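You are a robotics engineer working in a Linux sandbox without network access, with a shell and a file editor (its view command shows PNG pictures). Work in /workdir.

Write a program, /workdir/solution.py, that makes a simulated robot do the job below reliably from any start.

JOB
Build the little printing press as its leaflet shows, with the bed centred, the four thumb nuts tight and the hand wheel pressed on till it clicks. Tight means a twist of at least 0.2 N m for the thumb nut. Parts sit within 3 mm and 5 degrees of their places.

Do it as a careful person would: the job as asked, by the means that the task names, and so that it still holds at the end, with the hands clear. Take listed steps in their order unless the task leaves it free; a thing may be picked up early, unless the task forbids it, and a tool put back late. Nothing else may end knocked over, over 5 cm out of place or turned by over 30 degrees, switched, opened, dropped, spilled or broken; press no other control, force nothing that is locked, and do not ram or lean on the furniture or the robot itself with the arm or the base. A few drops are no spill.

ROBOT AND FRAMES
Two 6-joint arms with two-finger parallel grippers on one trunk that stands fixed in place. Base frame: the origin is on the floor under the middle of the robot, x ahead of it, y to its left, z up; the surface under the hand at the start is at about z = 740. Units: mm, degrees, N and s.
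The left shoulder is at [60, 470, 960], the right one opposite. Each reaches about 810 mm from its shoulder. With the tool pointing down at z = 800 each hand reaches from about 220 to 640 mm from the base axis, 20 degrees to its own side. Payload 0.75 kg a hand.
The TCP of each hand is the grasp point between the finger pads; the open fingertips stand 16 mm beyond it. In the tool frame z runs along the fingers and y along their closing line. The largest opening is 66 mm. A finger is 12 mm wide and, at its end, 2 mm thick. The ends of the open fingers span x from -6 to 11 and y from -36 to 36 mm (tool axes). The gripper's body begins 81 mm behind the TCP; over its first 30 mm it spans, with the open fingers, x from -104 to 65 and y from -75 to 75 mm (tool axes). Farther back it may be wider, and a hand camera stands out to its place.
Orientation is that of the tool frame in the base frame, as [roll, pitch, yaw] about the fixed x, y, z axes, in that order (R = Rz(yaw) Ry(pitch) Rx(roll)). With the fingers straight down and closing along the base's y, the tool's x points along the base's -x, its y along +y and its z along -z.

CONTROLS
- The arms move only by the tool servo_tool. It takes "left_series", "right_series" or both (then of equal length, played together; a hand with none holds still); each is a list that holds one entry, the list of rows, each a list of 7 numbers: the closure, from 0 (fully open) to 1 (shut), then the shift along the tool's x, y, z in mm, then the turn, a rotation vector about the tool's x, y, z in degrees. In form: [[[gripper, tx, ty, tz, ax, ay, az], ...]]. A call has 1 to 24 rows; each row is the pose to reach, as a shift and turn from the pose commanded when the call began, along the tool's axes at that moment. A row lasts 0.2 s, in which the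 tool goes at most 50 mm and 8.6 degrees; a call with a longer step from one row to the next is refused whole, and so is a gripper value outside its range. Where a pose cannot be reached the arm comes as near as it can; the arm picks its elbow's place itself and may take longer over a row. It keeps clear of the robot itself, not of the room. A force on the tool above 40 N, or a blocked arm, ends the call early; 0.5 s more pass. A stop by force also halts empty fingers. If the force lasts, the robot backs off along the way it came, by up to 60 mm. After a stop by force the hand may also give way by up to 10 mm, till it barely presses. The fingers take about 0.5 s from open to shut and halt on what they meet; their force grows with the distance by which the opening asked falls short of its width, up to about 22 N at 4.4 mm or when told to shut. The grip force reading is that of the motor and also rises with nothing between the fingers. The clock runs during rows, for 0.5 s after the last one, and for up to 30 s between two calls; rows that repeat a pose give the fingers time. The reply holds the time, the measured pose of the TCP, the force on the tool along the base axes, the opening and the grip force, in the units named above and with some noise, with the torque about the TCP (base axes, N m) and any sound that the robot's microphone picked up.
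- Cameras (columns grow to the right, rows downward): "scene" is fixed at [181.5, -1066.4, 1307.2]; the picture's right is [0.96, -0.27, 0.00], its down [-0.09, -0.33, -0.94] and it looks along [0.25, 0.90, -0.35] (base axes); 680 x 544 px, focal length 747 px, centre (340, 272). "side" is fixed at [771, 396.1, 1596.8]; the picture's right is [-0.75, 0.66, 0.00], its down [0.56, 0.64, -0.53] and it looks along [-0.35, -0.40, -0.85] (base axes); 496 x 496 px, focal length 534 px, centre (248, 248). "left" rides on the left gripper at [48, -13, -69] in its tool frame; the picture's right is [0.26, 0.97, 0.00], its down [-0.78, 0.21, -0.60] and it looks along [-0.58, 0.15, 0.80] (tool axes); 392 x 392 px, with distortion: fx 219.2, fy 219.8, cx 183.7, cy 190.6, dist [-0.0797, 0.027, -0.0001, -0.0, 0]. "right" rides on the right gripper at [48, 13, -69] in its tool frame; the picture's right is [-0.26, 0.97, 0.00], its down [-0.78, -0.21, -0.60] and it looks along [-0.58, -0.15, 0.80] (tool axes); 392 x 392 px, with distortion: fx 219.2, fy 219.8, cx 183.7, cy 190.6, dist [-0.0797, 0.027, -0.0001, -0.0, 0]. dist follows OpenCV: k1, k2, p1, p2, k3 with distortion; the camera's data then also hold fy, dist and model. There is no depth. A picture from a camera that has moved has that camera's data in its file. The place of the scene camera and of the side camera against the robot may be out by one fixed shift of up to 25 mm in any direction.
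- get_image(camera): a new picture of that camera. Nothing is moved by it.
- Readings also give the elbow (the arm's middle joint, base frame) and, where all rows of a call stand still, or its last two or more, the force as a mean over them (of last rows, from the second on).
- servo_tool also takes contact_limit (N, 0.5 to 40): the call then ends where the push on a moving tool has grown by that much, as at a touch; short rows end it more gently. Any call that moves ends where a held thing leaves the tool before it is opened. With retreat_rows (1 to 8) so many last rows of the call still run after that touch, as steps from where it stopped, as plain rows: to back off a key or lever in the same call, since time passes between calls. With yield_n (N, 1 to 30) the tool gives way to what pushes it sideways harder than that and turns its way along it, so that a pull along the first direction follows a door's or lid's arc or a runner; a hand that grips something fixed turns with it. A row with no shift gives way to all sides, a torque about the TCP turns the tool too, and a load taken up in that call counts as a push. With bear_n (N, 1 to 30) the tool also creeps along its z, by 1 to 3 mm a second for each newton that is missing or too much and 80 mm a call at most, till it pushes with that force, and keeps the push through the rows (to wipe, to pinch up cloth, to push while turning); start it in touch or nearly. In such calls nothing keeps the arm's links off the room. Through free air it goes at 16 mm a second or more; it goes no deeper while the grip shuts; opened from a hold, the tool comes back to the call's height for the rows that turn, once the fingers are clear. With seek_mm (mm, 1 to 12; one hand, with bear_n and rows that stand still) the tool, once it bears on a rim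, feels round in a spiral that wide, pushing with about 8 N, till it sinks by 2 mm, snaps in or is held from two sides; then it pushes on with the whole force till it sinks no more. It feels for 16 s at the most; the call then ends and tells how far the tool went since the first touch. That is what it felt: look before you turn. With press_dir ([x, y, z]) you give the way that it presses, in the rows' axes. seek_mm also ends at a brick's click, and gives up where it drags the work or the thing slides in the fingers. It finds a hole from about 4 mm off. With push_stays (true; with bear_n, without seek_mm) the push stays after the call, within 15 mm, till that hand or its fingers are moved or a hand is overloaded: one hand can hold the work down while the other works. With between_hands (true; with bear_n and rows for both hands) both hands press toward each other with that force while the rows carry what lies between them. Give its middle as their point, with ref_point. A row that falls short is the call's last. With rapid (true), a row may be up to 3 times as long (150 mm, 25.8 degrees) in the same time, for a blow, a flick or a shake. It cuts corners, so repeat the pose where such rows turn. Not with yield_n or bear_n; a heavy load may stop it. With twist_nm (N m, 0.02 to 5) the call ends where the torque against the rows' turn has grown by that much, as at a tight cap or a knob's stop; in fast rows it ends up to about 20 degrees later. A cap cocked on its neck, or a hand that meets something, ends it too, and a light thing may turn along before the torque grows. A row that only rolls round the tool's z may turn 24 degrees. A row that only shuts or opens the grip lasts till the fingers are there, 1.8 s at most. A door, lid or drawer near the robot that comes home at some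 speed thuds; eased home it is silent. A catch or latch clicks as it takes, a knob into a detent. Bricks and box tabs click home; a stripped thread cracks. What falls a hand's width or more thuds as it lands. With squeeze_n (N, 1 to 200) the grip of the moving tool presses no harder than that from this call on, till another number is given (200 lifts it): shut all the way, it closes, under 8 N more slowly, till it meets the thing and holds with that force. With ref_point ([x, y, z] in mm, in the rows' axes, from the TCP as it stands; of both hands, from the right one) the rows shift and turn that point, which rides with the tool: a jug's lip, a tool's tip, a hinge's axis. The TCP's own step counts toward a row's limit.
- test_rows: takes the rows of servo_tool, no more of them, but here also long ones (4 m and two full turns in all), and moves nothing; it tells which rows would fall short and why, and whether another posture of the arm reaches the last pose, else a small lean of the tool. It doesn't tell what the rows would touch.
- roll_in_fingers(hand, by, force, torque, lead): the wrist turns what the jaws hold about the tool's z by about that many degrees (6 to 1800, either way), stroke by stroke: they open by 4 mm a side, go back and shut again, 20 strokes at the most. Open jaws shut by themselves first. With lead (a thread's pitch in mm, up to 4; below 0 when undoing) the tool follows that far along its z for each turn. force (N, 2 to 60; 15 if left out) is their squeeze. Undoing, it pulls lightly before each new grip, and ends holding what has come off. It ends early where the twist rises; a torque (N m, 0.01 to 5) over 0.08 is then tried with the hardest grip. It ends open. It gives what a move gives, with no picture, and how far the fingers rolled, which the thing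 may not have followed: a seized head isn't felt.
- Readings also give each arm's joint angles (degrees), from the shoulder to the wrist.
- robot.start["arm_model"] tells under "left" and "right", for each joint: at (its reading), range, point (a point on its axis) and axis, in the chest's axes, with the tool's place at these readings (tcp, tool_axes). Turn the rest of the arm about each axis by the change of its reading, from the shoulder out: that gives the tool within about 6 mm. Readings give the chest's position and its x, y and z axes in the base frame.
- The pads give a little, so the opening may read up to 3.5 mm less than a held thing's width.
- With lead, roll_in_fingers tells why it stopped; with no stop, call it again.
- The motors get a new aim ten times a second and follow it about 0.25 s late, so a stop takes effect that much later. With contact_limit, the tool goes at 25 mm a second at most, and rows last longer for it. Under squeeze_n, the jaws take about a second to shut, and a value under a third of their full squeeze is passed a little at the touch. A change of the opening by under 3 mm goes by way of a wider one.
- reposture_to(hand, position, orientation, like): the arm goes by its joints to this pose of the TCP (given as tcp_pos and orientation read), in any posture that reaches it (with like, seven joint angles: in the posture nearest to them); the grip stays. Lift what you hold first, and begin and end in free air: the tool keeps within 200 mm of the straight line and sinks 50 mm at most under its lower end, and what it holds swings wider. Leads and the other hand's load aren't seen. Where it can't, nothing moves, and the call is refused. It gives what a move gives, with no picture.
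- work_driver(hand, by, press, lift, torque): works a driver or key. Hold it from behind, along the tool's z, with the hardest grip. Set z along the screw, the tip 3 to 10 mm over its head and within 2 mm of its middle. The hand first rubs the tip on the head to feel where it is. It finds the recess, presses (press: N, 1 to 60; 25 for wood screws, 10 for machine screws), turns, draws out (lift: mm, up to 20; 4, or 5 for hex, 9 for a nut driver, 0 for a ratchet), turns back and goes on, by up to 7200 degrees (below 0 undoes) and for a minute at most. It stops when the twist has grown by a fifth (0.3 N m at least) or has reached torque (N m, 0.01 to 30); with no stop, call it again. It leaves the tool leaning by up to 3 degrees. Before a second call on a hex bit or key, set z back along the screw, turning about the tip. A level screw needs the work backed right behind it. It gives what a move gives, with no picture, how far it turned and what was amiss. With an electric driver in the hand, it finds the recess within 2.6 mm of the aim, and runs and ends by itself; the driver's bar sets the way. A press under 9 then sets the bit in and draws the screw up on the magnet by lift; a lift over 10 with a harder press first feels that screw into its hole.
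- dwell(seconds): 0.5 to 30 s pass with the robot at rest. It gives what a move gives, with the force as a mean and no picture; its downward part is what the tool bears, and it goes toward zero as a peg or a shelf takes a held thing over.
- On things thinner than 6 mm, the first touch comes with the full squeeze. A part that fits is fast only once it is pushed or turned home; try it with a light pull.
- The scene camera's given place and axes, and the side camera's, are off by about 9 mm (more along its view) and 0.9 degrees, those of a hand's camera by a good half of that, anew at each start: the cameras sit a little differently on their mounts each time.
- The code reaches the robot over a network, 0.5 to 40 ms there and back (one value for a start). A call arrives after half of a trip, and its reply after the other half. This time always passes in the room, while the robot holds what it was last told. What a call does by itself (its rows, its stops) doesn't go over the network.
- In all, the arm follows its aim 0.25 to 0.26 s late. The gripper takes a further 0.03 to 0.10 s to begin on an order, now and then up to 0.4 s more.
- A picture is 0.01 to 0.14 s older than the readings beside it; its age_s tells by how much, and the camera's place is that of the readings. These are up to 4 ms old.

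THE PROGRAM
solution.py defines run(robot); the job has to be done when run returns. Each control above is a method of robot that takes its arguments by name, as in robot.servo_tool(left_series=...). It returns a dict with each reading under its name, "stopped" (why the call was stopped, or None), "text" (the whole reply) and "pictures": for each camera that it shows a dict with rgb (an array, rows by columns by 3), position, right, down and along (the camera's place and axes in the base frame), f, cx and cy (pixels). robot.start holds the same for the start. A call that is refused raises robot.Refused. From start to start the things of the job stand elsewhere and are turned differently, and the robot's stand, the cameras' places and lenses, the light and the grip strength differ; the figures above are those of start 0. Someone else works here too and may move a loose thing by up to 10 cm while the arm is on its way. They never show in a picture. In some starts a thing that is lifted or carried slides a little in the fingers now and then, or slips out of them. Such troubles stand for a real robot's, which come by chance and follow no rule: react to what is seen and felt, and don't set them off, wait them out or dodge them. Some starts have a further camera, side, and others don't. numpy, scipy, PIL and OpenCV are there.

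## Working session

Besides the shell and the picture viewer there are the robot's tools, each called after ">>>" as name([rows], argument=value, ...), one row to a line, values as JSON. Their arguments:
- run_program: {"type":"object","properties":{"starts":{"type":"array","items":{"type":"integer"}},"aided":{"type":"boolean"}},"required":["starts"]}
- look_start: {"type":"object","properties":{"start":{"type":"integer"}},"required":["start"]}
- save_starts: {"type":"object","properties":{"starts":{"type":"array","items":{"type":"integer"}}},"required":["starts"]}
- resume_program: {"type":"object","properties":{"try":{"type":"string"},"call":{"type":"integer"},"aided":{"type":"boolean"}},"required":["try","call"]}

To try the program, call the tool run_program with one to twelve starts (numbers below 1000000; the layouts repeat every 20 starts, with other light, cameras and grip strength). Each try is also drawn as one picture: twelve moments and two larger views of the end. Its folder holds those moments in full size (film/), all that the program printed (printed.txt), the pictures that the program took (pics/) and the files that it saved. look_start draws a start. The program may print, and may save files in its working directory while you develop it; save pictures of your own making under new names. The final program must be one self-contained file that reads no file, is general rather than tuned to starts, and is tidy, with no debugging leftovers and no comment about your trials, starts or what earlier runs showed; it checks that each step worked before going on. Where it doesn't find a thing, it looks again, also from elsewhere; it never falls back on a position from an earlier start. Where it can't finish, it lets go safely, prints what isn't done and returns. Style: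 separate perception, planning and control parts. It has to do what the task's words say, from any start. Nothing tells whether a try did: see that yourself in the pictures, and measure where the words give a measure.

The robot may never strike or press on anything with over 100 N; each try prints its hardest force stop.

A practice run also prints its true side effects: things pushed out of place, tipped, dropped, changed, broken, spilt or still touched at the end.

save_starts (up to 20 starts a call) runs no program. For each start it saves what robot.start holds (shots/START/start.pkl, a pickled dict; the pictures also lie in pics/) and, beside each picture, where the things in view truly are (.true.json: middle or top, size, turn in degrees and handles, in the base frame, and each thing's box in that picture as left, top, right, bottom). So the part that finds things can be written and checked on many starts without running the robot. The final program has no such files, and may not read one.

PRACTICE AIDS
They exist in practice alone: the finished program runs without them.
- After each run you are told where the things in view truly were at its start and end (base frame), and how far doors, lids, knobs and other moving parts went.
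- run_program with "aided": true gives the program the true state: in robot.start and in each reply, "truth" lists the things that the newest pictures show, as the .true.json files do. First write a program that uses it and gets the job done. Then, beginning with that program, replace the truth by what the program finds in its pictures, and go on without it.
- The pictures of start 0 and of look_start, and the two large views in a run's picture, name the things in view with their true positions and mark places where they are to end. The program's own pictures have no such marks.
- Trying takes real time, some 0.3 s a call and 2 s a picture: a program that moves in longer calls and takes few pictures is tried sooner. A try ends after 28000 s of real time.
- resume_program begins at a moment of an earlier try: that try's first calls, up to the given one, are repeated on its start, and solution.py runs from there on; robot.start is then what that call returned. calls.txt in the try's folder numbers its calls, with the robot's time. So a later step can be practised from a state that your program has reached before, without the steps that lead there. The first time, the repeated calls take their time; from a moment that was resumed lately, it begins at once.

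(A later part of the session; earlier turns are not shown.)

```bash
cd /workdir && cat src/f_job.py; cat src/y_rec.py; cat t1.py; cat mk.sh; cat ed.py
```

```text
# ======================================================================================================
# The job
# ======================================================================================================

BENCH = pose((305, 10, TABLE), rot(Z * -108))       # where both hands reach all of the base from above


# A part's place on the base. It comes in along the z axis of way and first touches at the height entry above its
# place; drop is how much higher than that the hand arrives.
Seat = collections.namedtuple("Seat", "kind hand local entry drop way")


def seat(kind, hand, place, yaw, entry, way=AXES):
    drop = max(STUD_TOP + STANDING[kind] - place[2] - entry * way[2, 2], 0) + 12
    return Seat(kind, hand, pose(place, rot(Z * yaw)), entry, drop, way)


def on_studs(kind, floor, ys=(0,)):
    return [seat(kind, hand, (-SIDE[hand] * STUD_X, y, floor + STANDING[kind]), 0, STUD_TOP - floor)
            for hand in HANDS for y in ys]


LEAFLET = [
    *on_studs("saddle", PLATE),
    seat("black roller", "right", (0, 0, 39), 90, 8),
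    seat("rest", "left", (0, REST_Y, PLATE + 23), 90, 10), seat("rest", "right", (0, -REST_Y, PLATE + 23), 90, 10),
    *on_studs("spacer", 39),
    seat("bed", "left", (0, 0, 60.6), 0, 6),
    seat("silver roller", "right", (0, 0, 83.6), -90, 6),
    *on_studs("clamp", 84),
    *on_studs("nut", 106, (STUD_Y, -STUD_Y)),
    seat("wheel", "right", (AXLE_COLLAR + HUB_FACE, 0, 83.6), -90, AXLE_END - AXLE_COLLAR, rot(Y * 90)),
]


SHORT = {"saddle": 4, "nut": 10, "wheel": 5}        # how far short of its seat a part's slide ends


class Builder(Worker):
    """Follows the leaflet."""

    def __init__(self, robot):
        super().__init__(robot)
        self.mounted = {}       # the part that sits at each step's seat

    def way_to_bench(self, count=12):
        start = self.scene.frame(self.base)
        turn = wrapped(heading(BENCH[:3, 0]) - heading(start[:3, 0]))
        return [pose(start[:3, 3] + share * (BENCH - start)[:3, 3], rot(Z * turn * share) @ start[:3, :3])
                for share in np.linspace(0, 1, count + 1)]

    def clear_way(self, mover, way):
        """Moves aside the loose parts that stand where the mover will pass; way() gives its frames."""
        for _ in range(12):
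            things = self.planner.in_the_way(way(), mover.shape, 18, self.base, mover)
            if not things:
                return
            thing = max(things, key=lambda t: STANDING[t.kind])
            twins = sorted(self.scene.find(thing.kind), key=lambda t: -self.scene.frame(t)[1, 3])
            hand = HANDS[twins.index(thing) >= len(twins) / 2]
            avoid = [apply(frame, mover.shape.skeleton * 1.25)[::4, :2] for frame in way()]
            if not self.shift(thing, (hand, other(hand)), (270, SIDE[hand] * 230), avoid):
                break
        raise Trouble(f"the way for the {mover} does not get clear")

    def stud_grip(self, hand, frame):
        stud = apply(frame, (-SIDE[hand] * STUD_X, -STUD_Y, 62 if len(self.mounted) < 6 else 114))
        axes = downward(heading(stud - self.scene.linkages[hand].shoulder) - SIDE[hand] * 38, 38)
        return pose(stud - axes @ (2, 0, 8), axes)

    def draw_base(self):
        """Draws the base to the bench with both hands, each holding a near stud."""
        self.require("base")
        scene, base = self.scene, self.base
        self.clear_way(base, self.way_to_bench)
        for hand in HANDS:
            arm = self.arms[hand]
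            arm.closure = 0.4
            self.travel(hand, shifted(self.stud_grip(hand, scene.frame(base)), Z * 105), alone=hand == "left")
            self.look(hand)
            arm.line(self.stud_grip(hand, scene.frame(base)), 15)
            arm.settle(self.stud_grip(hand, scene.frame(base)), (2, 2, 3, 3, 3, 3), tries=2)
            arm.grip(0, squeeze_n=200)
            note("stud", arm.linkage.width)
        for _ in range(6):
            way = self.way_to_bench(40)
            distance = np.linalg.norm(way[-1][:3, 3] - way[0][:3, 3])
            if distance < 25:
                break
            way = way[1:][:int(40 * 110 / distance)]
            way = way[::-1][::int(200 / distance) + 1][::-1]
            stopped = self.rig.play({arm: arm.lead(arm.through([self.stud_grip(hand, frame) for frame in way]))
                                     for hand, arm in self.arms.items()})
            left, right = (apply(self.arms[hand].tool, (2, 0, 8)) for hand in HANDS)
            axes = rot(Z * heading(right - left))
            base.local = pose((*((left + right) / 2 + axes[:, 1] * STUD_Y)[:2], TABLE), axes)
            note("drag", stopped, way[-1][:3, 3], heading(way[-1][:3, 0]), base.local[:3, 3], heading(axes[:, 0]), left, right, [a.linkage.width for a in self.arms.values()])
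        self.rig.play({arm: [arm.angles] for arm in self.arms.values()})
        scene.put(base, None, base.local, spreads(6, 6, 0.2, 0.2, 0.2, 4))
        for hand in HANDS:
            self.arms[hand].grip(30)
            self.rise(hand, 110)
            self.look(hand)
            self.park(hand)

    def draw_bed(self, hand, bed):
        """Draws the bed toward the shoulder under two fingertips, as it is too flat for a leaning grasp."""
        arm, scene = self.arms[hand], self.scene

        def way():
            outward = (scene.frame(bed)[:3, 3] - arm.linkage.shoulder) * (1, 1, 0)
            return [shifted(scene.frame(bed), unit(outward) * length)
                    for length in np.linspace(0, min(535 - np.linalg.norm(outward), -40), 7)]

        def touch(frame, height):
            outward = (scene.frame(bed)[:3, 3] - arm.linkage.shoulder)[:2]
            axes = downward(heading(outward), np.degrees(np.arcsin(np.clip((np.linalg.norm(outward) - 570) / 200, 0, 0.7))))
            return pose(frame[:3, 3] + Z * (STANDING["bed"] + height + 5 * abs(axes[2, 0])) - axes @ TIP, axes)

        self.clear_way(bed, way)
        arm.closure = 0.0
        self.travel(hand, touch(scene.frame(bed), 60))
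        self.look(hand)
        arm.closure = 0.55
        arm.line(touch(scene.frame(bed), 8))
        arm.line(touch(scene.frame(bed), -5), 3, free=False)
        start = arm.tool[:3, 3]
        note("press bed", apply(arm.tool, TIP), self.rig.reply[hand + "_force"])
        arm.follow(arm.through([touch(frame, -5) for frame in way()[1:]]), free=False)
        note("drawn bed", apply(arm.tool, TIP), self.rig.reply[hand + "_force"])
        scene.put(bed, None, shifted(bed.local, (arm.tool[:3, 3] - start) * (1, 1, 0)), spreads(5, 5, 0.2, 0.2, 0.2, 5))
        self.rise(hand, 70)
        arm.grip(OPENING)
        self.look(hand)

    def require(self, kind):
        """The things of a kind that are yet to be mounted; they are looked for if need be."""
        self.search(kind)
        things = [thing for thing in self.scene.find(kind) if not thing.lost and thing.holder is None]
        if not things:
            raise Missing(f"a {kind} is not to be found")
        return things

    def goal(self, seat):
        return self.scene.frame(self.base) @ shifted(seat.local, Z * SHORT.get(seat.kind, 0))

    def choose(self, seat):
        """A part for the seat and the hand to take it. One that has tipped over or is out of reach is dealt with first."""
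        scene = self.scene
        for _ in range(6):
            things = self.require(seat.kind)
            thing = max(things, key=lambda t: 1e3 * self.on_base(t) + SIDE[seat.hand] * scene.frame(t)[1, 3])
            place = scene.frame(thing)[:3, 3]
            hands = nearest_hands(place)
            for hand in dict.fromkeys((seat.hand, hands[0])):
                if self.planner.transfer(hand, thing, [self.goal(seat)], True):
                    return hand, thing
            if seat.kind == "bed" and np.linalg.norm((place - scene.linkages[hands[0]].shoulder)[:2]) > 540:
                self.draw_bed(hands[0], thing)
            elif not self.shift(thing, dict.fromkeys((seat.hand, *hands)), (350, SIDE[seat.hand] * 220)):
                self.make_room(thing)
        raise Trouble(f"no hand gets a grasp on the {seat.kind}")

    def on_base(self, thing):
        return np.abs((inverse(self.scene.frame(self.base)) @ self.scene.frame(thing))[:2, 3]).max() < 90

    def make_room(self, thing):
        """Moves away a loose part that stands too near for the fingers to get at a thing."""
        frame = self.scene.frame(thing)
        keep_out = [frame[:3, 3] + cuboid((-80, -80, 0), (80, 80, 1)).corners]
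        for margin in (10, 25, 50):
            for neighbour in self.planner.in_the_way([frame], thing.shape, margin, self.base, thing):
                hands = nearest_hands(frame[:3, 3])
                if self.shift(neighbour, hands, (300, SIDE[hands[0]] * 260), keep_out):
                    return
        raise Trouble(f"the fingers cannot get at the {thing}")

    def leave(self, hand, thing, seat):
        """Lets go of a part at its seat, and checks in a picture that it sits there."""
        level = self.astray(thing, seat)[2] if seat.kind in ("nut", "wheel") else 0
        self.release(hand, thing, self.base, shifted(seat.local, seat.way[:, 2] * level),
                     spreads(0.4, 0.4, 0.4 + abs(level) / 6, 0.3, 0.3, 0.3))
        self.scene.loosen(self.base, spreads(1, 1, 0, 0, 0, 0.7))
        self.look(hand, {thing: spreads(2, 2, 2, 1, 1, 2)})
        astray = self.astray(thing, seat)
        note("seated", thing, astray, thing.fit and np.array(thing.fit[3:6]) * 100, self.rig.reply["clock"])
        if seat.kind != "wheel" and (np.linalg.norm(astray[:2 if seat.kind == "nut" else 3]) > 2.4 or np.abs(astray[3:]).max() > 4):
            self.scene.hand_over(thing, None)
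            raise Trouble(f"the {thing} does not sit at its place")

    def mount(self, step):
        """Does a step of the leaflet, or what a failed try has left of it."""
        seat = LEAFLET[step]
        self.require("base")
        if not self.planner.reaches(seat.hand, seat.kind, shifted(self.goal(seat), Z * seat.entry * seat.way[2, 2])):
            self.draw_base()
        if step in self.mounted and self.mounted[step].holder is None:
            del self.mounted[step]
        hand, thing = (seat.hand, self.mounted[step]) if step in self.mounted else self.choose(seat)
        if step not in self.mounted or seat.kind == "wheel":
            goal = self.goal(seat)
            grip = self.take if step in self.mounted else self.pick
            turned = seat._replace(local=seat.local @ inverse(goal) @ grip(hand, thing, [goal], True))
            if step not in self.mounted:
                self.insert(hand, thing, turned, SHORT.get(seat.kind, 0))
                self.mounted[step] = thing
            if seat.kind == "wheel":
                self.press_on(hand, thing, turned)
            self.leave(hand, thing, seat)
        if seat.kind == "nut":
            self.screw_down(seat.hand, thing, seat)

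    def put_away(self, hand, thing):
        """Stands a held part on a free place, in any way that the grasp allows, to be looked at afresh."""
        self.rise(hand, max(905 - self.arms[hand].tool[2, 3], 10))
        obstacles, grasp = self.planner.obstacles(thing), thing.grasp._replace(tool=inverse(thing.local))
        for lie in LIES[thing.kind]:
            for frames in self.planner.free_places(hand, thing, lie, (330, SIDE[hand] * 230)):
                frames = np.concatenate([frame @ symmetries(thing.kind) for frame in frames])
                _, i = self.planner.best_frame(hand, frames, grasp, HOLDS[thing.kind].ease, obstacles, TABLE, 60)
                if i is not None:
                    self.set_down(hand, thing, frames[i])
                    thing.lost = True
                    return
        raise Trouble(f"there is no place for the {thing}")

    def free_hands(self):
        """Empties the hands and draws them up, after a step has failed."""
        for hand, arm in self.arms.items():
            thing = self.load(hand)
            if thing:
                arm.grip(0)
                if abs(arm.linkage.width - thing.grasp.width) > 5:
                    self.lose(thing)
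                elif thing in self.mounted.values():
                    self.scene.hand_over(thing, self.base)
                else:
                    arm.held = arm.linkage.width
                    self.put_away(hand, thing)
            if not self.parked[hand]:
                arm.grip(min(max(arm.linkage.width + 12, 30), OPENING))
                self.rise(hand, np.clip(900 - arm.tool[2, 3], 5, 50))

    def persist(self, step, *arguments):
        """Tries a step again and again, putting right what each failure has left."""
        misses = 0
        for attempt in range(12):
            try:
                if attempt:
                    self.free_hands()
                    for kind in [kind for kind in ORDER if self.scene.strayed(kind)]:
                        self.search(kind)
                return step(*arguments)
            except Trouble as trouble:
                note("TROUBLE", trouble, self.rig.reply["clock"])
                misses += isinstance(trouble, Missing)
                if attempt == 11 or misses > 1:
                    raise

    def withdraw(self):
        self.free_hands()
        for hand in HANDS:
            self.park(hand)


def run(robot):
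    builder, step = Builder(robot), 0
    try:
        builder.persist(builder.survey)
        builder.persist(builder.draw_base)
        for step in range(len(LEAFLET)):
            builder.persist(builder.mount, step)
        print("The press is built.")
    except Trouble as trouble:
        print(f"Stopped, because {trouble}. Not done: " + ", ".join(seat.kind for seat in LEAFLET[step:]) + ".")
    try:
        builder.persist(builder.withdraw)
    except Trouble as trouble:
        print(f"The hands could not be cleared: {trouble}.")


# ---- development only
import pickle, time, sys, os
np.set_printoptions(suppress=True, linewidth=200, precision=1)
note = print
class Recorder:
    def __init__(self, robot, calls=0):
        self.robot, self.start, self.Refused, self.log = robot, robot.start, robot.Refused, [("start", {}, robot.start)]
        self.calls = calls
    def __getattr__(self, name):
        def call(**kw):
            r = getattr(self.robot, name)(**kw)
            self.calls += 1
            self.log.append((name, kw, r))
            return r
        return call
    def save(self):
        pickle.dump(self.log, open("log.pkl", "wb"))
class OldFit:
    def __new__(cls, *a): return Fit(*(a + (0,))[:8])
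def freeze(x):
    import io
    class P(pickle.Pickler):
        def persistent_id(self, o):
            if isinstance(o, Recorder): return "robot"
            if isinstance(o, Shape): return "shape:" + [k for k, s in SHAPES.items() if s is o][0]
            if isinstance(o, type) and globals().get(o.__name__) is o and o.__module__ == Shape.__module__: return "class:" + o.__name__
            if isinstance(o, dict) and "stopped" in o: return "reply"
    f = io.BytesIO(); P(f, 2).dump(x); return f.getvalue()
def thaw(data, robot=None):
    x = _thaw(data, robot); S = x[0] if isinstance(x, tuple) else x.scene
    if not hasattr(S, "hints"): S.hints, S.stands = [], []
    return x
def _thaw(data, robot=None):
    import io
    class U(pickle.Unpickler):
        def persistent_load(self, k):
            if k == "robot": return robot
            if k == "class:Fit": return OldFit
            if k == "reply": return robot and robot.start
            return (SHAPES if k[0] == "s" else globals())[k[6:]]
    return U(io.BytesIO(data)).load()
_observe = Scene.observe
LOOKS = []
def observe(self, hand, picture, doubted=None):
    LOOKS.append((REC.calls, hand, picture, freeze((self, doubted))))
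    return _observe(self, hand, picture, doubted)
Scene.observe = observe
def mark(b, name):
    print(f"== {name} call {REC.calls} clock {b.rig.reply.get('clock')} real {time.time() - T0:.0f}")
    open(f"state{REC.calls}.pkl", "wb").write(freeze(b))
def session(robot, work, resume=None):
    global REC, T0
    T0 = time.time()
    REC = Recorder(robot, resume[1] if resume else 0)
    b = thaw(open(f"/workdir/runs/{resume[0]}/state{resume[1]}.pkl", "rb").read(), REC) if resume else Builder(REC)
    for a in b.arms.values():
        if not hasattr(a, "bias"): a.bias, a.doubt = a.play.mean(0), a.DRIFT ** 2
    try:
        work(b)
    except Exception:
        import traceback; print(traceback.format_exc()[-700:])
    pickle.dump(LOOKS, open("looks.pkl", "wb"))
    REC.log = [(n, k, {a: v for a, v in r.items() if a != "pictures"}) if n != "start" else (n, k, r) for n, k, r in REC.log]
    REC.save()
def work(b):
    try:
        b.persist(b.survey); mark(b, "survey")
        b.persist(b.draw_base); mark(b, "base")
        for step in range(len(LEAFLET)):
            b.persist(b.mount, step); mark(b, f"{step} {LEAFLET[step].kind}")
        print("BUILT")
    except Trouble as t:
        print("GAVE UP", t)
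    b.persist(b.withdraw)
def run(robot):
    session(robot, work)
#!/bin/sh
# usage: mk.sh [dev tail]; without one, builds the final program (note(...) lines are dropped)
cd /workdir
cat src/[a-x]_*.py > lib.py
if [ -n "$1" ]; then cat lib.py src/y_rec.py "$@" > solution.py; else grep -v '^ *note(' lib.py > solution.py; fi
python3 -m py_compile solution.py
def edit(path,*pairs):
    s=open(path).read()
    for a,b in pairs:
        if isinstance(a,tuple):
            i=s.index(a[0]);j=s.index(a[1],i) if a[1] else len(s);s=s[:i]+b+s[j:]
        else:
            assert a in s,(path,a)
            s=s.replace(a,b,1)
    open(path,'w').write(s)
```

```bash
cd /workdir && cat src/a_core.py
```

```text
"""Builds the little printing press with two arms and their hand cameras.

The file has four parts: geometry and the kit's drawings, perception (a filter that fits the drawings to
the pictures and calibrates the arms as it goes), planning (reach, clearance, free places) and control
(moves, grasps and the leaflet's steps). Lengths are in mm, angles in degrees, poses are 4 x 4 matrices.
"""
import collections
import functools
import itertools

import cv2
import numpy as np
from scipy.spatial import ConvexHull
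from scipy.spatial.transform import Rotation

HANDS = ("left", "right")
TABLE = 740.0
RAD = np.pi / 180
AXES = np.eye(3)
X, Y, Z = AXES


class Trouble(Exception):
    """A step did not work out."""


class Missing(Trouble):
    """A part is nowhere to be seen."""


# ======================================================================================================
# Geometry
# ======================================================================================================

def rot(vector):
    return cv2.Rodrigues(np.asarray(vector, float) * RAD)[0]


def rotvec(matrix):
    return Rotation.from_matrix(matrix[:3, :3]).as_rotvec(degrees=True)


def pose(position=(0, 0, 0), axes=AXES):
    result = np.eye(4)
    result[:3, :3], result[:3, 3] = axes, position
    return result


def inverse(frame):
    return pose(-frame[:3, :3].T @ frame[:3, 3], frame[:3, :3].T)


def apply(frame, points):
    return np.asarray(points, float) @ frame[:3, :3].T + frame[:3, 3]


def nudged(frame, step):
    """The frame shifted and turned by a six-vector along its own axes."""
    return frame @ pose(step[:3], rot(step[3:]))


def offset(start, end):
    """The six-vector that nudges start onto end."""
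    between = inverse(start) @ end
    return np.r_[between[:3, 3], rotvec(between)]


def shifted(frame, shift):
    return pose(frame[:3, 3] + shift, frame[:3, :3])


def carried(inner):
    """Maps a small nudge of a frame to the nudge of a frame that rides in it at the pose inner."""
    back = inner[:3, :3].T
    result = np.zeros((6, 6))
    result[:3, :3] = result[3:, 3:] = back
    result[:3, 3:] = back @ np.cross(AXES, inner[:3, 3]).T * RAD
    return result


def unit(vectors):
    return vectors / (np.linalg.norm(vectors, axis=-1, keepdims=True) + 1e-12)


def heading(vector):
    return np.degrees(np.arctan2(vector[1], vector[0]))


def wrapped(angle, period=360):
    return (angle + period / 2) % period - period / 2


def read_pose(reply, hand):
    axes = Rotation.from_euler("xyz", reply[hand + "_orientation"], degrees=True).as_matrix()
    return pose(reply[hand + "_tcp_pos"], axes)


def downward(yaw=0.0, pitch=0.0, roll=0.0):
    """Tool axes with the fingers down; pitch swings their tips forward, away from the camera."""
    return rot(Z * yaw) @ rot(X * roll) @ rot(Y * -pitch) @ np.diag([-1.0, 1, -1])


class Solid:
    """A convex body, kept as its corners and its face planes."""

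    def __init__(self, corners):
        self.corners = np.array(corners, float)
        self.planes = np.unique(ConvexHull(self.corners).equations.round(6), axis=0)

    def distance(self, points):
        return (points @ self.planes[:, :3].T + self.planes[:, 3]).max(-1)

    def blocks(self, eye, points, margin):
        """Whether the body, grown by margin, stands between the eye and each point."""
        height = self.planes[:, :3] @ eye + self.planes[:, 3] - margin
        slope = (points - eye) @ self.planes[:, :3].T
        slope[np.abs(slope) < 1e-9] = 1e-9
        reach = -height / slope
        return np.where(slope < 0, reach, 0).max(1).clip(0) < np.where(slope > 0, reach, 1).min(1).clip(None, 1)


class Body:
    """Several solids, for quick clearance checks."""

    def __init__(self, solids):
        self.corners, self.planes = np.vstack([s.corners for s in solids]), np.vstack([s.planes for s in solids])
        self.firsts = np.cumsum([0] + [len(solid.planes) for solid in solids[:-1]])

    def distance(self, points):
        return np.maximum.reduceat(self.planes[:, :3] @ points.T + self.planes[:, 3:], self.firsts).min()


def cuboid(low, high):
    return Solid(list(itertools.product(*zip(low, high))))


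PALE = ("white", "cream")       # colours that show on top faces only: in shade they look like the table


class Shape:
    """A drawing of a thing: its solids, its sharp edges and its round sides, sampled every few mm."""

    def __init__(self, colour, step=2.5):
        self.colour, self.step, self.solids = colour, step, []
        self.spin = 0.0                    # how far lobes may be turned about y without that being of any account
        self.edges = np.zeros((0, 13))     # point, tangent, the two faces' normals, trust
        self.sides = np.zeros((0, 8))      # point on the axis, axis, radius, trust

    def line(self, start, end, face, other, trust=1.0):
        start, end = np.array(start, float), np.array(end, float)
        length = np.linalg.norm(end - start)
        along = (end - start) / length
        margin = min(1.5, length / 2)
        rows = [[*(start + s * along), *along, *face, *other, trust]
                for s in np.linspace(margin, length - margin, max(1, int(length / self.step)))]
        self.edges = np.vstack([self.edges, rows])

    def groove(self, level, half_width, radius):
        """A half-round groove along x in the top or bottom face."""
        normal, angles = np.sign(level) * Z, np.linspace(0, np.pi, 10)[:, None]
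        for side in (-1, 1):
            self.line((-half_width, side * radius, level), (half_width, side * radius, level), normal, normal, 0.8)
            arc = (side * half_width, 0, level) + radius * (np.cos(angles) * Y - np.sin(angles) * normal)
            for start, end in zip(arc[:-1], arc[1:]):
                self.line(start, end, side * X, side * X)

    def box(self, low, high, without=None):
        middle, half, first = np.add(low, high) / 2, np.subtract(high, low) / 2, len(self.edges)
        for i, a, b in itertools.product(range(3), (-1, 1), (-1, 1)):
            along, face, other = AXES[i], a * AXES[i - 1], b * AXES[i - 2]
            centre = middle + (face + other) * half
            self.line(centre - along * half, centre + along * half, face, other)
        if without:
            self.edges = self.edges[[i < first or not without(*e[:3]) for i, e in enumerate(self.edges)]]
        self.solids.append(cuboid(low, high))
        return self

    def ring(self, centre, axis, radius, face, rim, trust=1.0):
        """A circle on a face: the rim of a cylinder, or the mouth of a hole."""
        count = max(14, int(8 * radius / self.step))
        spokes = self.spokes(axis, count)
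        normal = np.tile(face * AXES[axis], (count, 1))
        self.edges = np.vstack([self.edges, np.c_[centre + radius * spokes, np.cross(AXES[axis], spokes), normal,
                                                  spokes if rim else normal, np.full(count, trust)]])
        return self

    def cylinder(self, centre, axis, radius, low, high, trust=1.0, rims=(1, 1)):
        centre, along = np.array(centre, float), AXES[axis]
        for share, level, face in zip(rims, (low, high), (-1, 1)):
            if share:
                self.ring(centre + level * along, axis, radius, face, True, trust * share)
        levels = np.linspace(low + 1.5, high - 1.5, max(1, int((high - low) / self.step)))
        self.sides = np.vstack([self.sides, [[*(centre + s * along), *along, radius, trust] for s in levels]])
        self.solids.append(Solid([centre + s * along + radius * u for s in (low, high) for u in self.spokes(axis, 16)]))
        return self

    @staticmethod
    def spokes(axis, count):
        angles = np.linspace(0, 2 * np.pi, count, endpoint=False)[:, None]
        return np.cos(angles) * AXES[axis - 2] + np.sin(angles) * AXES[axis - 1]

    def body(self):
        return Body(self.solids)

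    def skeleton(self):
        """Points spread over the surface, for clearance checks."""
        rounds = [self.sides[::2, :3] + self.sides[::2, 6:7] * np.cross(self.sides[::2, 3:6], s * u)
                  for u in AXES for s in (-1, 1)]
        return np.vstack([self.edges[::2, :3], *(solid.corners for solid in self.solids), *rounds])

    def outline(self, frame, up):
        """Rows of point, tangent, outward direction, trust and whether the colour may end there. The shape's frame
        and the way up are given in the axes of the camera that sees it."""
        e, eye, up = self.edges, inverse(frame)[:3, 3], up @ frame[:3, :3]
        view = unit(eye - e[:, :3])
        first, second = (e[:, 6:9] * view).sum(1), (e[:, 9:12] * view).sum(1)
        silhouette = np.minimum(first, second) < 0.025
        brim = (np.abs((e[:, 6:9] - e[:, 9:12]) @ up) > 0.9) & (self.colour in PALE)
        outward = e[:, 6:9] + e[:, 9:12]
        trust = e[:, 12] * np.where(outward @ up < -0.9, 0.4, 1)
        outward -= np.outer(outward @ up * (brim & ~silhouette), up)
        rows = [np.c_[e[:, :6], outward, trust, silhouette | brim][np.maximum(first, second) > 0.025]]
        centre, axis, radius = self.sides[:, :3], self.sides[:, 3:6], self.sides[:, 6:7]
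        view = eye - centre
        view -= axis * (view * axis).sum(1, keepdims=True)
        lean = np.minimum(radius / (np.linalg.norm(view, axis=1, keepdims=True) + 1e-9), 0.99)
        for sign in (-1, 1):
            normal = lean * unit(view) + sign * np.sqrt(1 - lean ** 2) * np.cross(axis, unit(view))
            rows.append(np.c_[centre + radius * normal, axis, normal, self.sides[:, 7], np.ones(len(centre))])
        return np.vstack(rows)


# ======================================================================================================
# The kit, as drawn in its leaflet, and the gripper
# ======================================================================================================

PLATE, THREAD_END, STUD_TOP, STUD_X, STUD_Y, REST_Y = 15.0, 105.0, 122.0, 60.0, 28.0, 58.0
STUDS = [(sx * STUD_X, sy * STUD_Y) for sx in (-1, 1) for sy in (-1, 1)]
AXLE_END, AXLE_COLLAR, HUB_FACE = 112.0, 98.0, 12.0


def draw_block(colour, height, grooves):
    top = height / 2
    shape = Shape(colour).box((-9.9, -39.9, -top), (9.9, 39.9, top), lambda x, y, z: abs(y) < 7.5 and np.sign(z) in grooves)
    for y, face in itertools.product((-STUD_Y, STUD_Y), (-1, 1)):
        shape.ring((0, y, face * top), 2, 4.4, face, False, 1.5 if colour == "black" else 2.5)
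    for face in grooves:
        shape.groove(face * top, 9.9, 5.6)
    return shape


def draw_rest():
    shape = Shape("grey").box((-9.9, -35.9, -23), (9.9, 35.9, 17), lambda x, y, z: z > 15 and abs(y) > 30)
    for side, (low, high) in ((-1, (-35.9, -32)), (1, (32, 35.9))):
        shape.box((-9.9, low, 17), (9.9, high, 23), lambda x, y, z: z < 17.1).ring((0, side * 20, -23), 2, 3.3, -1, False)
    return shape


def draw_nut():
    shape = Shape("yellow").cylinder((0, 0, 0), 2, 13.25, -6.1, 6.1)
    return shape.ring((0, 0, 6.5), 2, 3.9, 1, False).ring((0, 0, -6.5), 2, 3.9, -1, False)


def draw_base():
    shape = Shape("green", 4).box((-80, -80, 3), (80, 80, PLATE - 1.6))
    for x, y in STUDS:
        shape.cylinder((x, y, 0), 2, 3.95, PLATE, STUD_TOP - 1, 0.3, (0, 0))
    return shape


def draw_roller(colour, trust, long_end):
    shape = Shape(colour).cylinder((0, 0, 0), 1, 15.9, -29.8, 29.8, trust)
    shape.cylinder((0, 0, 0), 1, 9, -46.3, 46.3, 0.2).cylinder((0, 0, 0), 1, 5, -70.5, 70.5, 0.15, (1, not long_end))
    if long_end:
        shape.cylinder((0, 0, 0), 1, 6, 73, AXLE_COLLAR, 0.15)
        shape.cylinder((0, 0, 0), 1, 4.5, AXLE_COLLAR, AXLE_END - 0.5, 0.15, (0, 1))
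    return shape


def draw_wheel():
    shape = Shape("yellow").cylinder((0, 0, 0), 1, 27.1, -6, 6, 0.4, (0, 0))
    rim = Shape.spokes(1, 96) * (27 + np.cos(np.arange(96) * np.pi / 4))[:, None]
    for face, (start, end) in itertools.product((-Y, Y), zip(rim, np.roll(rim, -1, 0))):
        shape.line(start + 6 * face, end + 6 * face, face, unit(np.cross(end - start, Y)), 0.6)
    shape.spin = 9.0
    return shape.cylinder((0, 0, 0), 1, 10, -HUB_FACE, -6, 1, (1, 0)).ring((0, -HUB_FACE, 0), 1, 4.5, -1, False)


# Every loose part has its origin in its middle, z up and y along its length or axle.
SHAPES = {
    "base": draw_base(),
    "saddle": draw_block("black", 24, (1,)),
    "spacer": draw_block("white", 45, (-1, 1)),
    "clamp": draw_block("red", 22, (-1,)),
    "rest": draw_rest(),
    "bed": Shape("cream", 3).box((-29, -80, -5.6), (29, 80, 5.6)),
    "nut": draw_nut(),
    "black roller": draw_roller("black", 1, False),
    "silver roller": draw_roller("steel", 0.5, True),
    "wheel": draw_wheel(),
}
COUNTS = {"base": 1, "saddle": 2, "spacer": 2, "clamp": 2, "rest": 2, "bed": 1, "nut": 4,
          "black roller": 1, "silver roller": 1, "wheel": 1}
STANDING = {"base": 0, "saddle": 12, "spacer": 22.5, "clamp": 11, "rest": 23, "bed": 5.6, "nut": 7,
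            "black roller": 21.3, "silver roller": 21.3, "wheel": 33}
ROUND = ("black roller", "silver roller", "wheel")      # these start on stands
BLOCKS = ("saddle", "spacer", "clamp", "rest")

# The ways in which a part can lie on the table, as turns from upright; half a turn about z covers all of each.
ON_END, TURNED = X * 90, Z * 180
LIES = {kind: [] for kind in SHAPES} | dict.fromkeys(BLOCKS, [Y * 90, Y * -90, Y * 180, ON_END, -ON_END])
LIES |= {"spacer": [Y * 90, ON_END], "nut": [ON_END], "wheel": [TURNED, ON_END, -ON_END], "silver roller": [TURNED]}
LIES = {kind: [AXES] + [rot(turn) for turn in turns] for kind, turns in LIES.items()}


def resting_height(kind, axes):
    """The height of a part's middle when it lies on the table with these axes."""
    if axes[2, 2] > 0.9 and kind not in ROUND:
        return STANDING[kind]
    return 0.1 - (SHAPES[kind].body.corners @ axes[2]).min()


TIP = np.array([3.0, 0.0, 16.0])        # middle of the fingertips' ends, in the tool frame
OPENING = 66.0


@functools.lru_cache(64)
def finger_solids(width):
    blade = [(x, y, z) for z, xs, ys in ((16, (-1.9, 8), (0, 1.8)), (-25, (-16.7, 16.2), (4.1, 19.7)),
                                         (-48, (-25, 21), (6.4, 25))) for x in xs for y in ys]
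    knuckle = [(x, y, z) for z, xs in ((-40, (-23, 19)), (-52, (-28, 29)), (-64, (-28, 29)), (-85, (-24, 26)))
               for x in xs for y in (6, 25)]
    return [Solid((np.array(piece) + width / 2 * Y) * (1, side, 1)) for piece in (blade, knuckle) for side in (-1, 1)]


def finger_outline(width):
    """Points on the fingers' silhouettes, their tangents, and directions that lead off the finger."""
    lines = (((7.97, 1.74, 16), (16.2, 19.7, -25), (1, 0, 0), np.linspace(0.08, 0.95, 14)),
             ((7.97, 0, 16), (-1.9, 0, 16), (0, -1, 1), np.linspace(0.25, 0.75, 5)),
             ((-1.9, 0, 16), (-23.84, 6.09, -45), (-0.2, -1, 0), np.linspace(0.08, 0.95, 20)))
    rows = np.array([[*(np.add(a, s * np.subtract(b, a)) + width / 2 * Y), *unit(np.subtract(b, a)), *out, 1, 1]
                     for a, b, out, shares in lines for s in shares])
    return np.vstack([rows, rows * np.r_[np.tile((1, -1, 1), 3), 1, 1]])


class Linkage:
    """An arm's kinematics, with the errors by which the true arm differs from its readings."""

    JOINTS = [0, 1, 3, 4, 5, 6]
    OFFSETS, SAG, SHOULDER, LENGTHS, PLAY, MOUNT = (slice(0, 6), slice(6, 9), slice(9, 15), slice(15, 17),
                                                    slice(17, 23), slice(23, 29))
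    SPREAD = np.array([0.7, 0.7, 0.7, 1.5, 2.5, 2.5, 0.3, 0.3, 0.3, 3, 3, 3, 0.2, 0.2, 0, 1, 1,
                       0.04, 0.04, 0.05, 0.08, 0.08, 0.08, 5, 5, 5, 0.35, 0.35, 0.35])
    SIZE = len(SPREAD)

    def __init__(self, start, hand):
        model = start["arm_model"][hand]
        chest = pose(start["chest position"], np.array(start["chest axes"]).T)
        self.home = np.array(model["at"])[self.JOINTS]
        self.limits = np.array(model["range"])[self.JOINTS]
        self.points = apply(chest, np.array(model["point"])[self.JOINTS])
        self.axes = unit(np.array(model["axis"])[self.JOINTS]) @ chest[:3, :3].T
        self.tool = chest @ pose(model["tcp"], Rotation.from_matrix(np.array(model["tool_axes"]).T).as_matrix())
        self.shoulder = self.points[1]
        self.wrist = apply(inverse(self.tool), self.points[4])
        self.hand, self.errors = hand, np.zeros(self.SIZE)
        self.read(start)

    def read(self, reply):
        """Takes the joint angles, refined by the tool's finer reading, and the opening from a reply."""
        self.angles = np.array(reply[self.hand + "_joint angles"])[self.JOINTS]
        self.width = reply[self.hand + "_gripper_width"]
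        self.refine(read_pose(reply, self.hand))

    def refine(self, tool):
        angles = self.solve(tool, self.angles, true=False)
        if angles is not None:
            self.angles = angles

    def links(self, angles, errors=None):
        """The tool's pose, and the joints' points and axes."""
        frame, points, axes = np.eye(4), [], []
        if errors is not None:
            frame = nudged(pose(self.shoulder), errors[self.SHOULDER]) @ pose(-self.shoulder)
        for i, (point, axis, turn) in enumerate(zip(self.points, self.axes, angles - self.home)):
            if errors is not None and i in (2, 3):
                frame = frame @ pose(unit(point - self.points[i - 1]) * errors[self.LENGTHS][i - 2])
            points.append(frame[:3, :3] @ point + frame[:3, 3])
            axes.append(frame[:3, :3] @ axis)
            turned = rot(axis * turn)
            frame = frame @ pose(point - turned @ point, turned)
        return frame @ self.tool, np.array(points), np.array(axes)

    def true_tool(self, angles, errors=None):
        errors = self.errors if errors is None else errors
        tool, points, axes = self.links(angles)
        bent = angles + errors[self.OFFSETS] + errors[self.PLAY]
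        for sag, joint, arm, usual in zip(errors[self.SAG], (1, 2, 4), (500, 350, 200), (1, 1, 0)):
            lever = (points[4] + tool[:3, 3]) / 2 - points[joint]
            bent[joint] += sag * (2 * (lever[0] * axes[joint, 1] - lever[1] * axes[joint, 0]) / arm - 2 * usual)
        return self.links(bent, errors)[0]

    def jacobian(self, angles):
        """The tool's shift and turn, in base axes, for a degree of each joint."""
        tool, points, axes = self.links(angles)
        return np.vstack([np.cross(axes, tool[:3, 3] - points).T * RAD, axes.T])

    def solve(self, target, angles, true=True):
        """The joint readings near the given ones that bring the tool to the target, or None."""
        angles = np.array(angles, float)
        for _ in range(30):
            tool = self.true_tool(angles) if true else self.links(angles)[0]
            miss = np.r_[target[:3, 3] - tool[:3, 3], rotvec(target[:3, :3] @ tool[:3, :3].T)]
            if np.abs(miss).max() < 0.003:
                return angles
            step = np.linalg.lstsq(self.jacobian(angles), miss, rcond=1e-6)[0]
            angles += step * min(1, 25 / np.abs(step).max())
            angles[2] = max(angles[2], 14)
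        return None

    def stretch(self, tool):
        """How far the wrist is from the shoulder with the tool at this pose."""
        return np.linalg.norm(apply(tool, self.wrist) - self.shoulder)

    def sensitivity(self, angles):
        """The nudge of the true tool for a unit of each error."""
        tool = self.true_tool(angles)
        result = np.zeros((6, self.SIZE))
        for i in range(self.PLAY.start):
            result[:, i] = offset(tool, self.true_tool(angles, self.errors + 0.01 * np.eye(self.SIZE)[i])) / 0.01
        result[:, self.PLAY] = result[:, self.OFFSETS]
        return result
```

```bash
cd /workdir && sed -n 1,300p src/b_vision.py
```

```text
# ======================================================================================================
# Perception: one picture
# ======================================================================================================

# Colours against the table's, as means and spreads of log brightness, warmth (red against blue) and tint.
PALETTE = {
    "table": ((0, 0, 0), (0.14, 0.03, 0.014)),
    "shade": ((-0.5, 0.03, 0), (0.35, 0.05, 0.025)),
    "cream": ((0.1, -0.01, -0.036), (0.18, 0.035, 0.014)),
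    "white": ((0.42, -0.14, -0.027), (0.18, 0.045, 0.02)),
    "grey": ((-0.25, -0.22, -0.04), (0.26, 0.055, 0.025)),
    "black": ((-1.05, -0.19, -0.03), (0.36, 0.075, 0.04)),
    "brown": ((-0.72, -0.13, 0.075), (0.22, 0.055, 0.035)),
    "green": ((-0.6, -0.14, -0.4), (0.35, 0.08, 0.12)),
    "red": ((-0.55, -0.12, 0.82), (0.4, 0.09, 0.22)),
    "yellow": ((-0.5, 0.75, -0.14), (0.4, 0.22, 0.09)),
}
NEUTRAL = ("black", "grey", "steel", "white", "cream")
TONES = np.array([[1 / 3, 1 / 3, 1 / 3], [0, 1, -1], [1, -1.4, 0.4]], np.float32)
CONTRASTS = np.array([[1 / 3, 1 / 3, 1 / 3], [0, 0.8, -0.8], [1, -1.4, 0.4]], np.float32)


def blurred(image, sigma):
    return cv2.GaussianBlur(image, (0, 0), sigma)


def sample(image, places):
    places = places.astype(np.float32)
    return cv2.remap(image, places[..., 0], places[..., 1], cv2.INTER_LINEAR, borderMode=cv2.BORDER_REPLICATE)


def camera_pose(picture):
    axes = np.array([picture[name] for name in ("right", "down", "along")]).T
    return pose(picture["position"], Rotation.from_matrix(axes).as_matrix())


def coloured(rows, colour):
    """Which rows of an outline bound the colour. Those with little trust are on bare steel."""
    return (rows[:, 10] > 0) & ((rows[:, 9] > 0.35) | (colour == "steel"))


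class View:
    """A hand camera's picture, and the fitting of drawings to it. Poses here are in the camera's frame."""

    def __init__(self, picture):
        self.up = camera_pose(picture)[2, :3]
        self.rgb = picture["rgb"].astype(np.float32)
        self.size = self.rgb.shape[0]
        self.focal, self.centre = np.array([picture["f"], picture["fy"]]), np.array([picture["cx"], picture["cy"]])
        self.bend = picture["dist"][:2]
        self.contrasts = blurred(self.rgb, 0.7) @ CONTRASTS.T
        self.colours, self.ridges = {}, {}
        self.random = np.random.default_rng(0)

    def pixels(self, points):
        flat = points[..., :2] / np.maximum(points[..., 2:], 1)
        square = np.minimum((flat ** 2).sum(-1, keepdims=True), 3)
        return self.centre + self.focal * flat * (1 + square * (self.bend[0] + square * self.bend[1]))

    def rays(self, pixels):
        rays = np.concatenate([(pixels - self.centre) / self.focal, np.ones_like(pixels[..., :1])], -1)
        for _ in range(4):
            rays[..., :2] += (pixels - self.pixels(rays)) / self.focal
        return rays

    def ground(self, camera, level):
        """Where the rays through every fourth pixel meet a level plane."""
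        rays = self.rays(np.stack(np.meshgrid(*[np.arange(1.5, self.size, 4)] * 2), -1)) @ camera[:3, :3].T
        return camera[:3, 3] + rays * (camera[2, 3] - level) / np.maximum(-rays[..., 2:], 1e-3)

    def shows(self, points):
        pixels = self.pixels(points)
        return (points[:, 2] > 10) & (pixels > 4).all(1) & (pixels < (self.size - 5, self.size - 18)).all(1)

    def classify(self, table, history):
        """Works out how likely each pixel has each colour, given the grid's cells that should show bare table and
        the table's tones in this camera's earlier pictures."""
        tones = np.log(blurred(self.rgb, 1.0) + 8) @ TONES.T
        coarse = cv2.resize(tones, table.shape, interpolation=cv2.INTER_AREA)
        history.append(np.median(coarse[table] if table.sum() > 50 else coarse.reshape(-1, 3), 0))
        usual = local = np.median(history, 0)
        for spreads in ((0.5, 0.06, 0.025), (0.2, 0.05, 0.015)):
            weight = table * np.exp(-0.5 * (((coarse - local) / spreads) ** 2).sum(-1))
            local = (blurred(coarse * weight[..., None], 9) + 0.003 * usual) / (blurred(weight, 9)[..., None] + 0.003)
        self.tones = tones - cv2.resize(local.astype(np.float32), tones.shape[:2])
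        odds = {name: (1 + (((self.tones - np.float32(mean)) / np.float32(spread)) ** 2).sum(-1) / 8) ** -5.5
                / np.float32(np.prod(spread)) for name, (mean, spread) in PALETTE.items()}
        total = sum(odds.values()) + 0.05
        self.colours = {(name, 0): value / total for name, value in odds.items()}
        self.colours["steel", 0] = self.colours["white", 0] + self.colours["grey", 0]
        self.colours["dark", 0] = np.maximum(-self.tones[..., 0] / 0.9, -self.tones[..., 1] / 0.16).clip(0, 1)

    def colour(self, name, blur):
        if (name, blur) not in self.colours:
            self.colours[name, blur] = blurred(self.colours[name, 0], blur)
        return self.colours[name, blur]

    def trace(self, rows, frame):
        """Each outline point's pixel, outward normal, length per mm, and motion for a nudge of the frame."""
        points = apply(frame, rows[:, :3])
        pixels = self.pixels(points)
        slopes = np.stack([(self.pixels(points + 0.01 * axis) - pixels) * 100 for axis in frame[:3, :3].T], -1)
        along, outward = np.einsum("nij,nj->ni", slopes, rows[:, 3:6]), np.einsum("nij,nj->ni", slopes, rows[:, 6:9])
        normals = unit(along)[:, ::-1] * (1, -1)
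        normals *= np.where((normals * outward).sum(1, keepdims=True) < 0, -1, 1)
        motion = np.concatenate([slopes, np.cross(rows[:, None, :3], slopes) * RAD], -1)
        return pixels, normals, np.linalg.norm(along, axis=1), motion

    def match(self, colour, pixels, normals, weights, blur):
        """How well outlines (one in each row of pixels) have the colour inside and not outside, up to 1."""
        image, depth = self.colour(colour, blur), (0.8 + blur) * normals
        return (sample(image, pixels - depth) - sample(image, pixels + depth)).clip(-1, 1) @ (weights / weights.sum())

    def creases(self, blur):
        """How near each pixel is to a clear edge, for six directions across it: six pictures, one under the other."""
        if blur not in self.ridges:
            if blur == 1:
                slopes = [cv2.Sobel(self.contrasts, -1, dx, 1 - dx) / (4 * self.contrasts[..., :1] + 60) for dx in (1, 0)]
                sizes = [np.linalg.norm(np.cos(a) * slopes[0] + np.sin(a) * slopes[1], axis=2)
                         for a in np.float32(np.arange(6) * np.pi / 6)]
                tops = cv2.dilate(np.max(sizes, 0), np.ones((5, 5)))
                self.ridges[1] = np.vstack([size ** 2 / (size ** 2 + 0.5 * tops ** 2 + 0.05 ** 2) * 1.5 for size in sizes])
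            else:
                self.ridges[blur] = blurred(self.creases(1), 0.8 * blur) * blur ** 0.6
        return self.ridges[blur]

    def agreement(self, rows, colour, pixels, normals, lengths, blur):
        """How well outlines (one in each row of pixels) lie on edges and round their colour."""
        weights, rim = lengths * rows[:, 9], coloured(rows, colour)
        score = self.match(colour, pixels[:, rim], normals[rim], weights[rim], blur) if rim.any() else 0
        if blur <= 4:
            sheets = np.round(np.arctan2(normals[:, 1], normals[:, 0]) * 6 / np.pi) % 6
            places = pixels.clip(0, self.size - 1) + np.outer(sheets, (0, self.size))
            score = 0.15 * blur * score + sample(self.creases(blur), places) @ (weights / weights.sum())
        return score

    def search(self, rows, colour, frame, cov):
        """The nudge, among those that cov allows, that lays the outline best on the picture."""
        rows = rows[::len(rows) // 130 + 1]
        if len(rows) < 10:
            return np.zeros(6)
        pixels, normals, lengths, motion = self.trace(rows, frame)
        values, vectors = np.linalg.eigh(cov)
        root = vectors * np.sqrt(values.clip(0))
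        _, sizes, ways = np.linalg.svd(motion.reshape(-1, 6) @ root / np.sqrt(len(rows)), full_matrices=False)
        root, sizes = root @ ways[sizes > 0.5].T, sizes[sizes > 0.5]
        best = np.zeros((1, len(sizes)))
        for blur, stride in ((8, 12), (4, 6), (2, 3), (2, 2), (1, 1.5), (1, 0.7)):
            if len(sizes) and stride < max(sizes[0] * 1.3, 1):
                spread = np.minimum(1.3, (1e3 if len(best) == 1 else stride) / sizes)
                count = min(200 * len(sizes), 700) // len(best)
                draws = np.repeat(best, count, 0) + self.random.normal(size=(count * len(best), len(sizes))) * spread
                draws = np.vstack([np.zeros(len(sizes)), best, draws])
                moved = pixels + (draws @ (motion @ root).reshape(-1, len(sizes)).T).reshape(len(draws), -1, 2)
                score = self.agreement(rows, colour, moved, normals, lengths, blur) - 0.003 * (draws ** 2).sum(1)
                best = draws[np.argsort(-score)[:8]]
        return root @ best[0]

    def edges(self, pixels, normals, reach):
        """How far along each normal the nearest clear edge lies, and its contrast."""
        steps = np.arange(-reach - 1, reach + 1.01, 0.5)
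        places = pixels[:, None] + steps[:, None] * normals[:, None]
        profile = sum(sample(self.contrasts, places + k * normals[:, None, ::-1] * (1, -1)) for k in (-1, 0, 1)) / 3
        slope, steps = np.linalg.norm(profile[:, 2:] - profile[:, :-2], axis=2), steps[2:-2]
        before, here, after = slope[:, :-2], slope[:, 1:-1], slope[:, 2:]
        peaks = here * (here >= before) * (here > after)
        chosen = np.arange(len(pixels)), np.argmax(peaks * np.exp(-0.5 * (steps / reach) ** 2), 1)
        fine = 0.25 * (before - after)[chosen] / np.minimum((before - 2 * here + after)[chosen], -1e-6)
        return steps[chosen[1]] + fine.clip(-0.5, 0.5), peaks[chosen] / (profile[..., 0].mean(1) + 15)

    def fit(self, visible, colour, frame, cov, spacing=2.5):
        """Fits the outline that visible(frame) gives, starting from the frame and within cov."""
        rows, _ = visible(frame)
        step = self.search(rows, colour, frame, cov)
        rows, share = visible(nudged(frame, step))
        if np.linalg.norm(step[3:]) > 4:
            step += self.search(rows, colour, nudged(frame, step), cov / 4)
            rows, share = visible(nudged(frame, step))
        if len(rows) < 12:
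            return None
        faint = 0.012 if colour == "cream" else 0.025
        for reach in (4, 3, 2.5, 2, 2):
            pixels, normals, lengths, motion = self.trace(rows, nudged(frame, step))
            gaps, contrast = self.edges(pixels, normals, reach)
            slopes = np.einsum("ni,nij->nj", normals, motion)
            worth = rows[:, 9] * np.minimum(lengths * spacing / 4, 1.5)
            weights = worth * (contrast / faint / 4 - 0.2).clip(0, 1) / (1 + (gaps * 4 / reach) ** 2) / 0.35 ** 2
            info, pull = slopes.T @ (slopes * weights[:, None]), slopes.T @ (weights * (gaps + slopes @ step))
            step = cov @ np.linalg.solve(np.eye(6) + info @ cov, pull)
        rim, found = worth * rows[:, 10] + 1e-9, (np.abs(gaps) < 1.1) & (contrast > faint)
        likeness = max(self.match(colour, pixels[None], normals, rim * coloured(rows, colour) + 1e-9, blur)[0] for blur in (1, 2))
        likeness *= 1.3 if colour == "steel" else 1
        bias = 0.08 + 0.0008 * np.linalg.norm(apply(frame, rows[:, :3].mean(0)))
        radius = max(rows[:, :3].std(0).max() * 1.7, 8)
        temper = np.eye(6) + info * np.repeat([bias, bias / radius / RAD], 3) ** 2
        return Fit(nudged(frame, step), np.linalg.solve(temper, info), np.linalg.solve(temper, pull - info @ step),
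                   rim @ found / rim.sum(), likeness, share, 4 * rim.sum(), worth @ (2 * found - 1))


class Fit(collections.namedtuple("Fit", "frame info rest support likeness share length merit")):
    """A fitted outline: info and rest are the normal equations for a further nudge of its frame. Support is the
    part of it that lies on edges, likeness how well its colour ends there, share how much shows (length pixels),
    and merit what the picture confirms of all its lines, less what it does not."""

    def pull(self, expected):
        return self.rest + self.info @ offset(expected, self.frame)

    def unspun(self, expected):
        """The fit without what it says of the turn about y."""
        share = self.info[4] / (self.info[4, 4] + 1e-9)
        return self._replace(frame=self.frame @ pose(axes=rot(Y * -offset(expected, self.frame)[4])),
                             info=self.info - np.outer(share, self.info[4]), rest=self.rest - share * self.rest[4])

    def convincing(self, margin=0.0):
        return self.support > 0.58 + margin * (1.4 - 1.5 * self.likeness) and self.likeness > 0.2 + margin / 2


# ======================================================================================================
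# Perception: the scene
# ======================================================================================================

WORK_LOW, WORK_HIGH = np.array([150.0, -370]), np.array([715.0, 520])
ORDER = ("base", "clamp", "spacer", "saddle", "rest", "wheel", "black roller", "nut", "bed", "silver roller")


def spreads(*values):
    return np.diag(np.square(values, dtype=float))


def outer_spreads(frame, *values):
    """Spreads along and about the axes in which a frame is given, as the covariance of its own nudge."""
    turn = carried(pose(axes=frame[:3, :3]))
    return turn @ spreads(*values) @ turn.T


def on_table(places, beyond=0):
    return (places[..., :2] > WORK_LOW - beyond).all(-1) & (places[..., :2] < WORK_HIGH + beyond).all(-1)


class Thing:
    """A part, with its pose in whatever holds it: the table (None), the base, or a hand (by its name)."""

    def __init__(self, kind, slot):
        self.kind, self.shape, self.slot = kind, SHAPES[kind], slot
        self.holder, self.local = None, np.eye(4)
        self.fit = None         # in the newest picture
        self.lost = False
        self.grasp = None       # by which it was last taken

    def __repr__(self):
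        return self.kind


class Scene:
    """A Kalman filter over the poses of all things and the errors of both arms."""

    def __init__(self, start):
        self.linkages = {hand: Linkage(start, hand) for hand in HANDS}
        self.slots = {hand: np.arange(Linkage.SIZE) + i * Linkage.SIZE for i, hand in enumerate(HANDS)}
        self.mounts, self.looked, self.bends = {}, {}, {}
        for hand in HANDS:
            self.mounts[hand] = inverse(read_pose(start, hand)) @ camera_pose(start["pictures"][hand])
            self.looked[hand] = self.linkages[hand].angles
        self.cov = spreads(*np.tile(Linkage.SPREAD, 2))
        self.things, self.stands = [], []
        self.hints = []         # scores, kinds and places at which a closer look may pay
        self.finger_looks = dict.fromkeys(HANDS, 0)
        self.table_tones = {hand: [] for hand in HANDS}

    def find(self, kind):
        return [thing for thing in self.things if thing.kind == kind]

    def present(self):
        """The things whose place is known."""
        return [thing for thing in self.things if not thing.lost and not getattr(thing.holder, "lost", False)]

    def on_stand(self, frame):
        return any(np.linalg.norm(frame[:2, 3] - stand[:2]) < 45 for stand in self.stands)

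    def riders(self, holder):
        return [thing for thing in self.things if thing.holder is holder]

    def frame(self, item):
        """Where a thing, a hand's tool or the room (None) is."""
        if item is None:
            return np.eye(4)
        if item in HANDS:
            return self.linkages[item].true_tool(self.linkages[item].angles)
        return self.frame(item.holder) @ item.local

    def mount(self, hand):
        return nudged(self.mounts[hand], self.linkages[hand].errors[Linkage.MOUNT])

    def camera(self, hand):
        return self.frame(hand) @ self.mount(hand)

    def gain(self, item):
        """The nudge of an item's frame for a change of the filter's state."""
```

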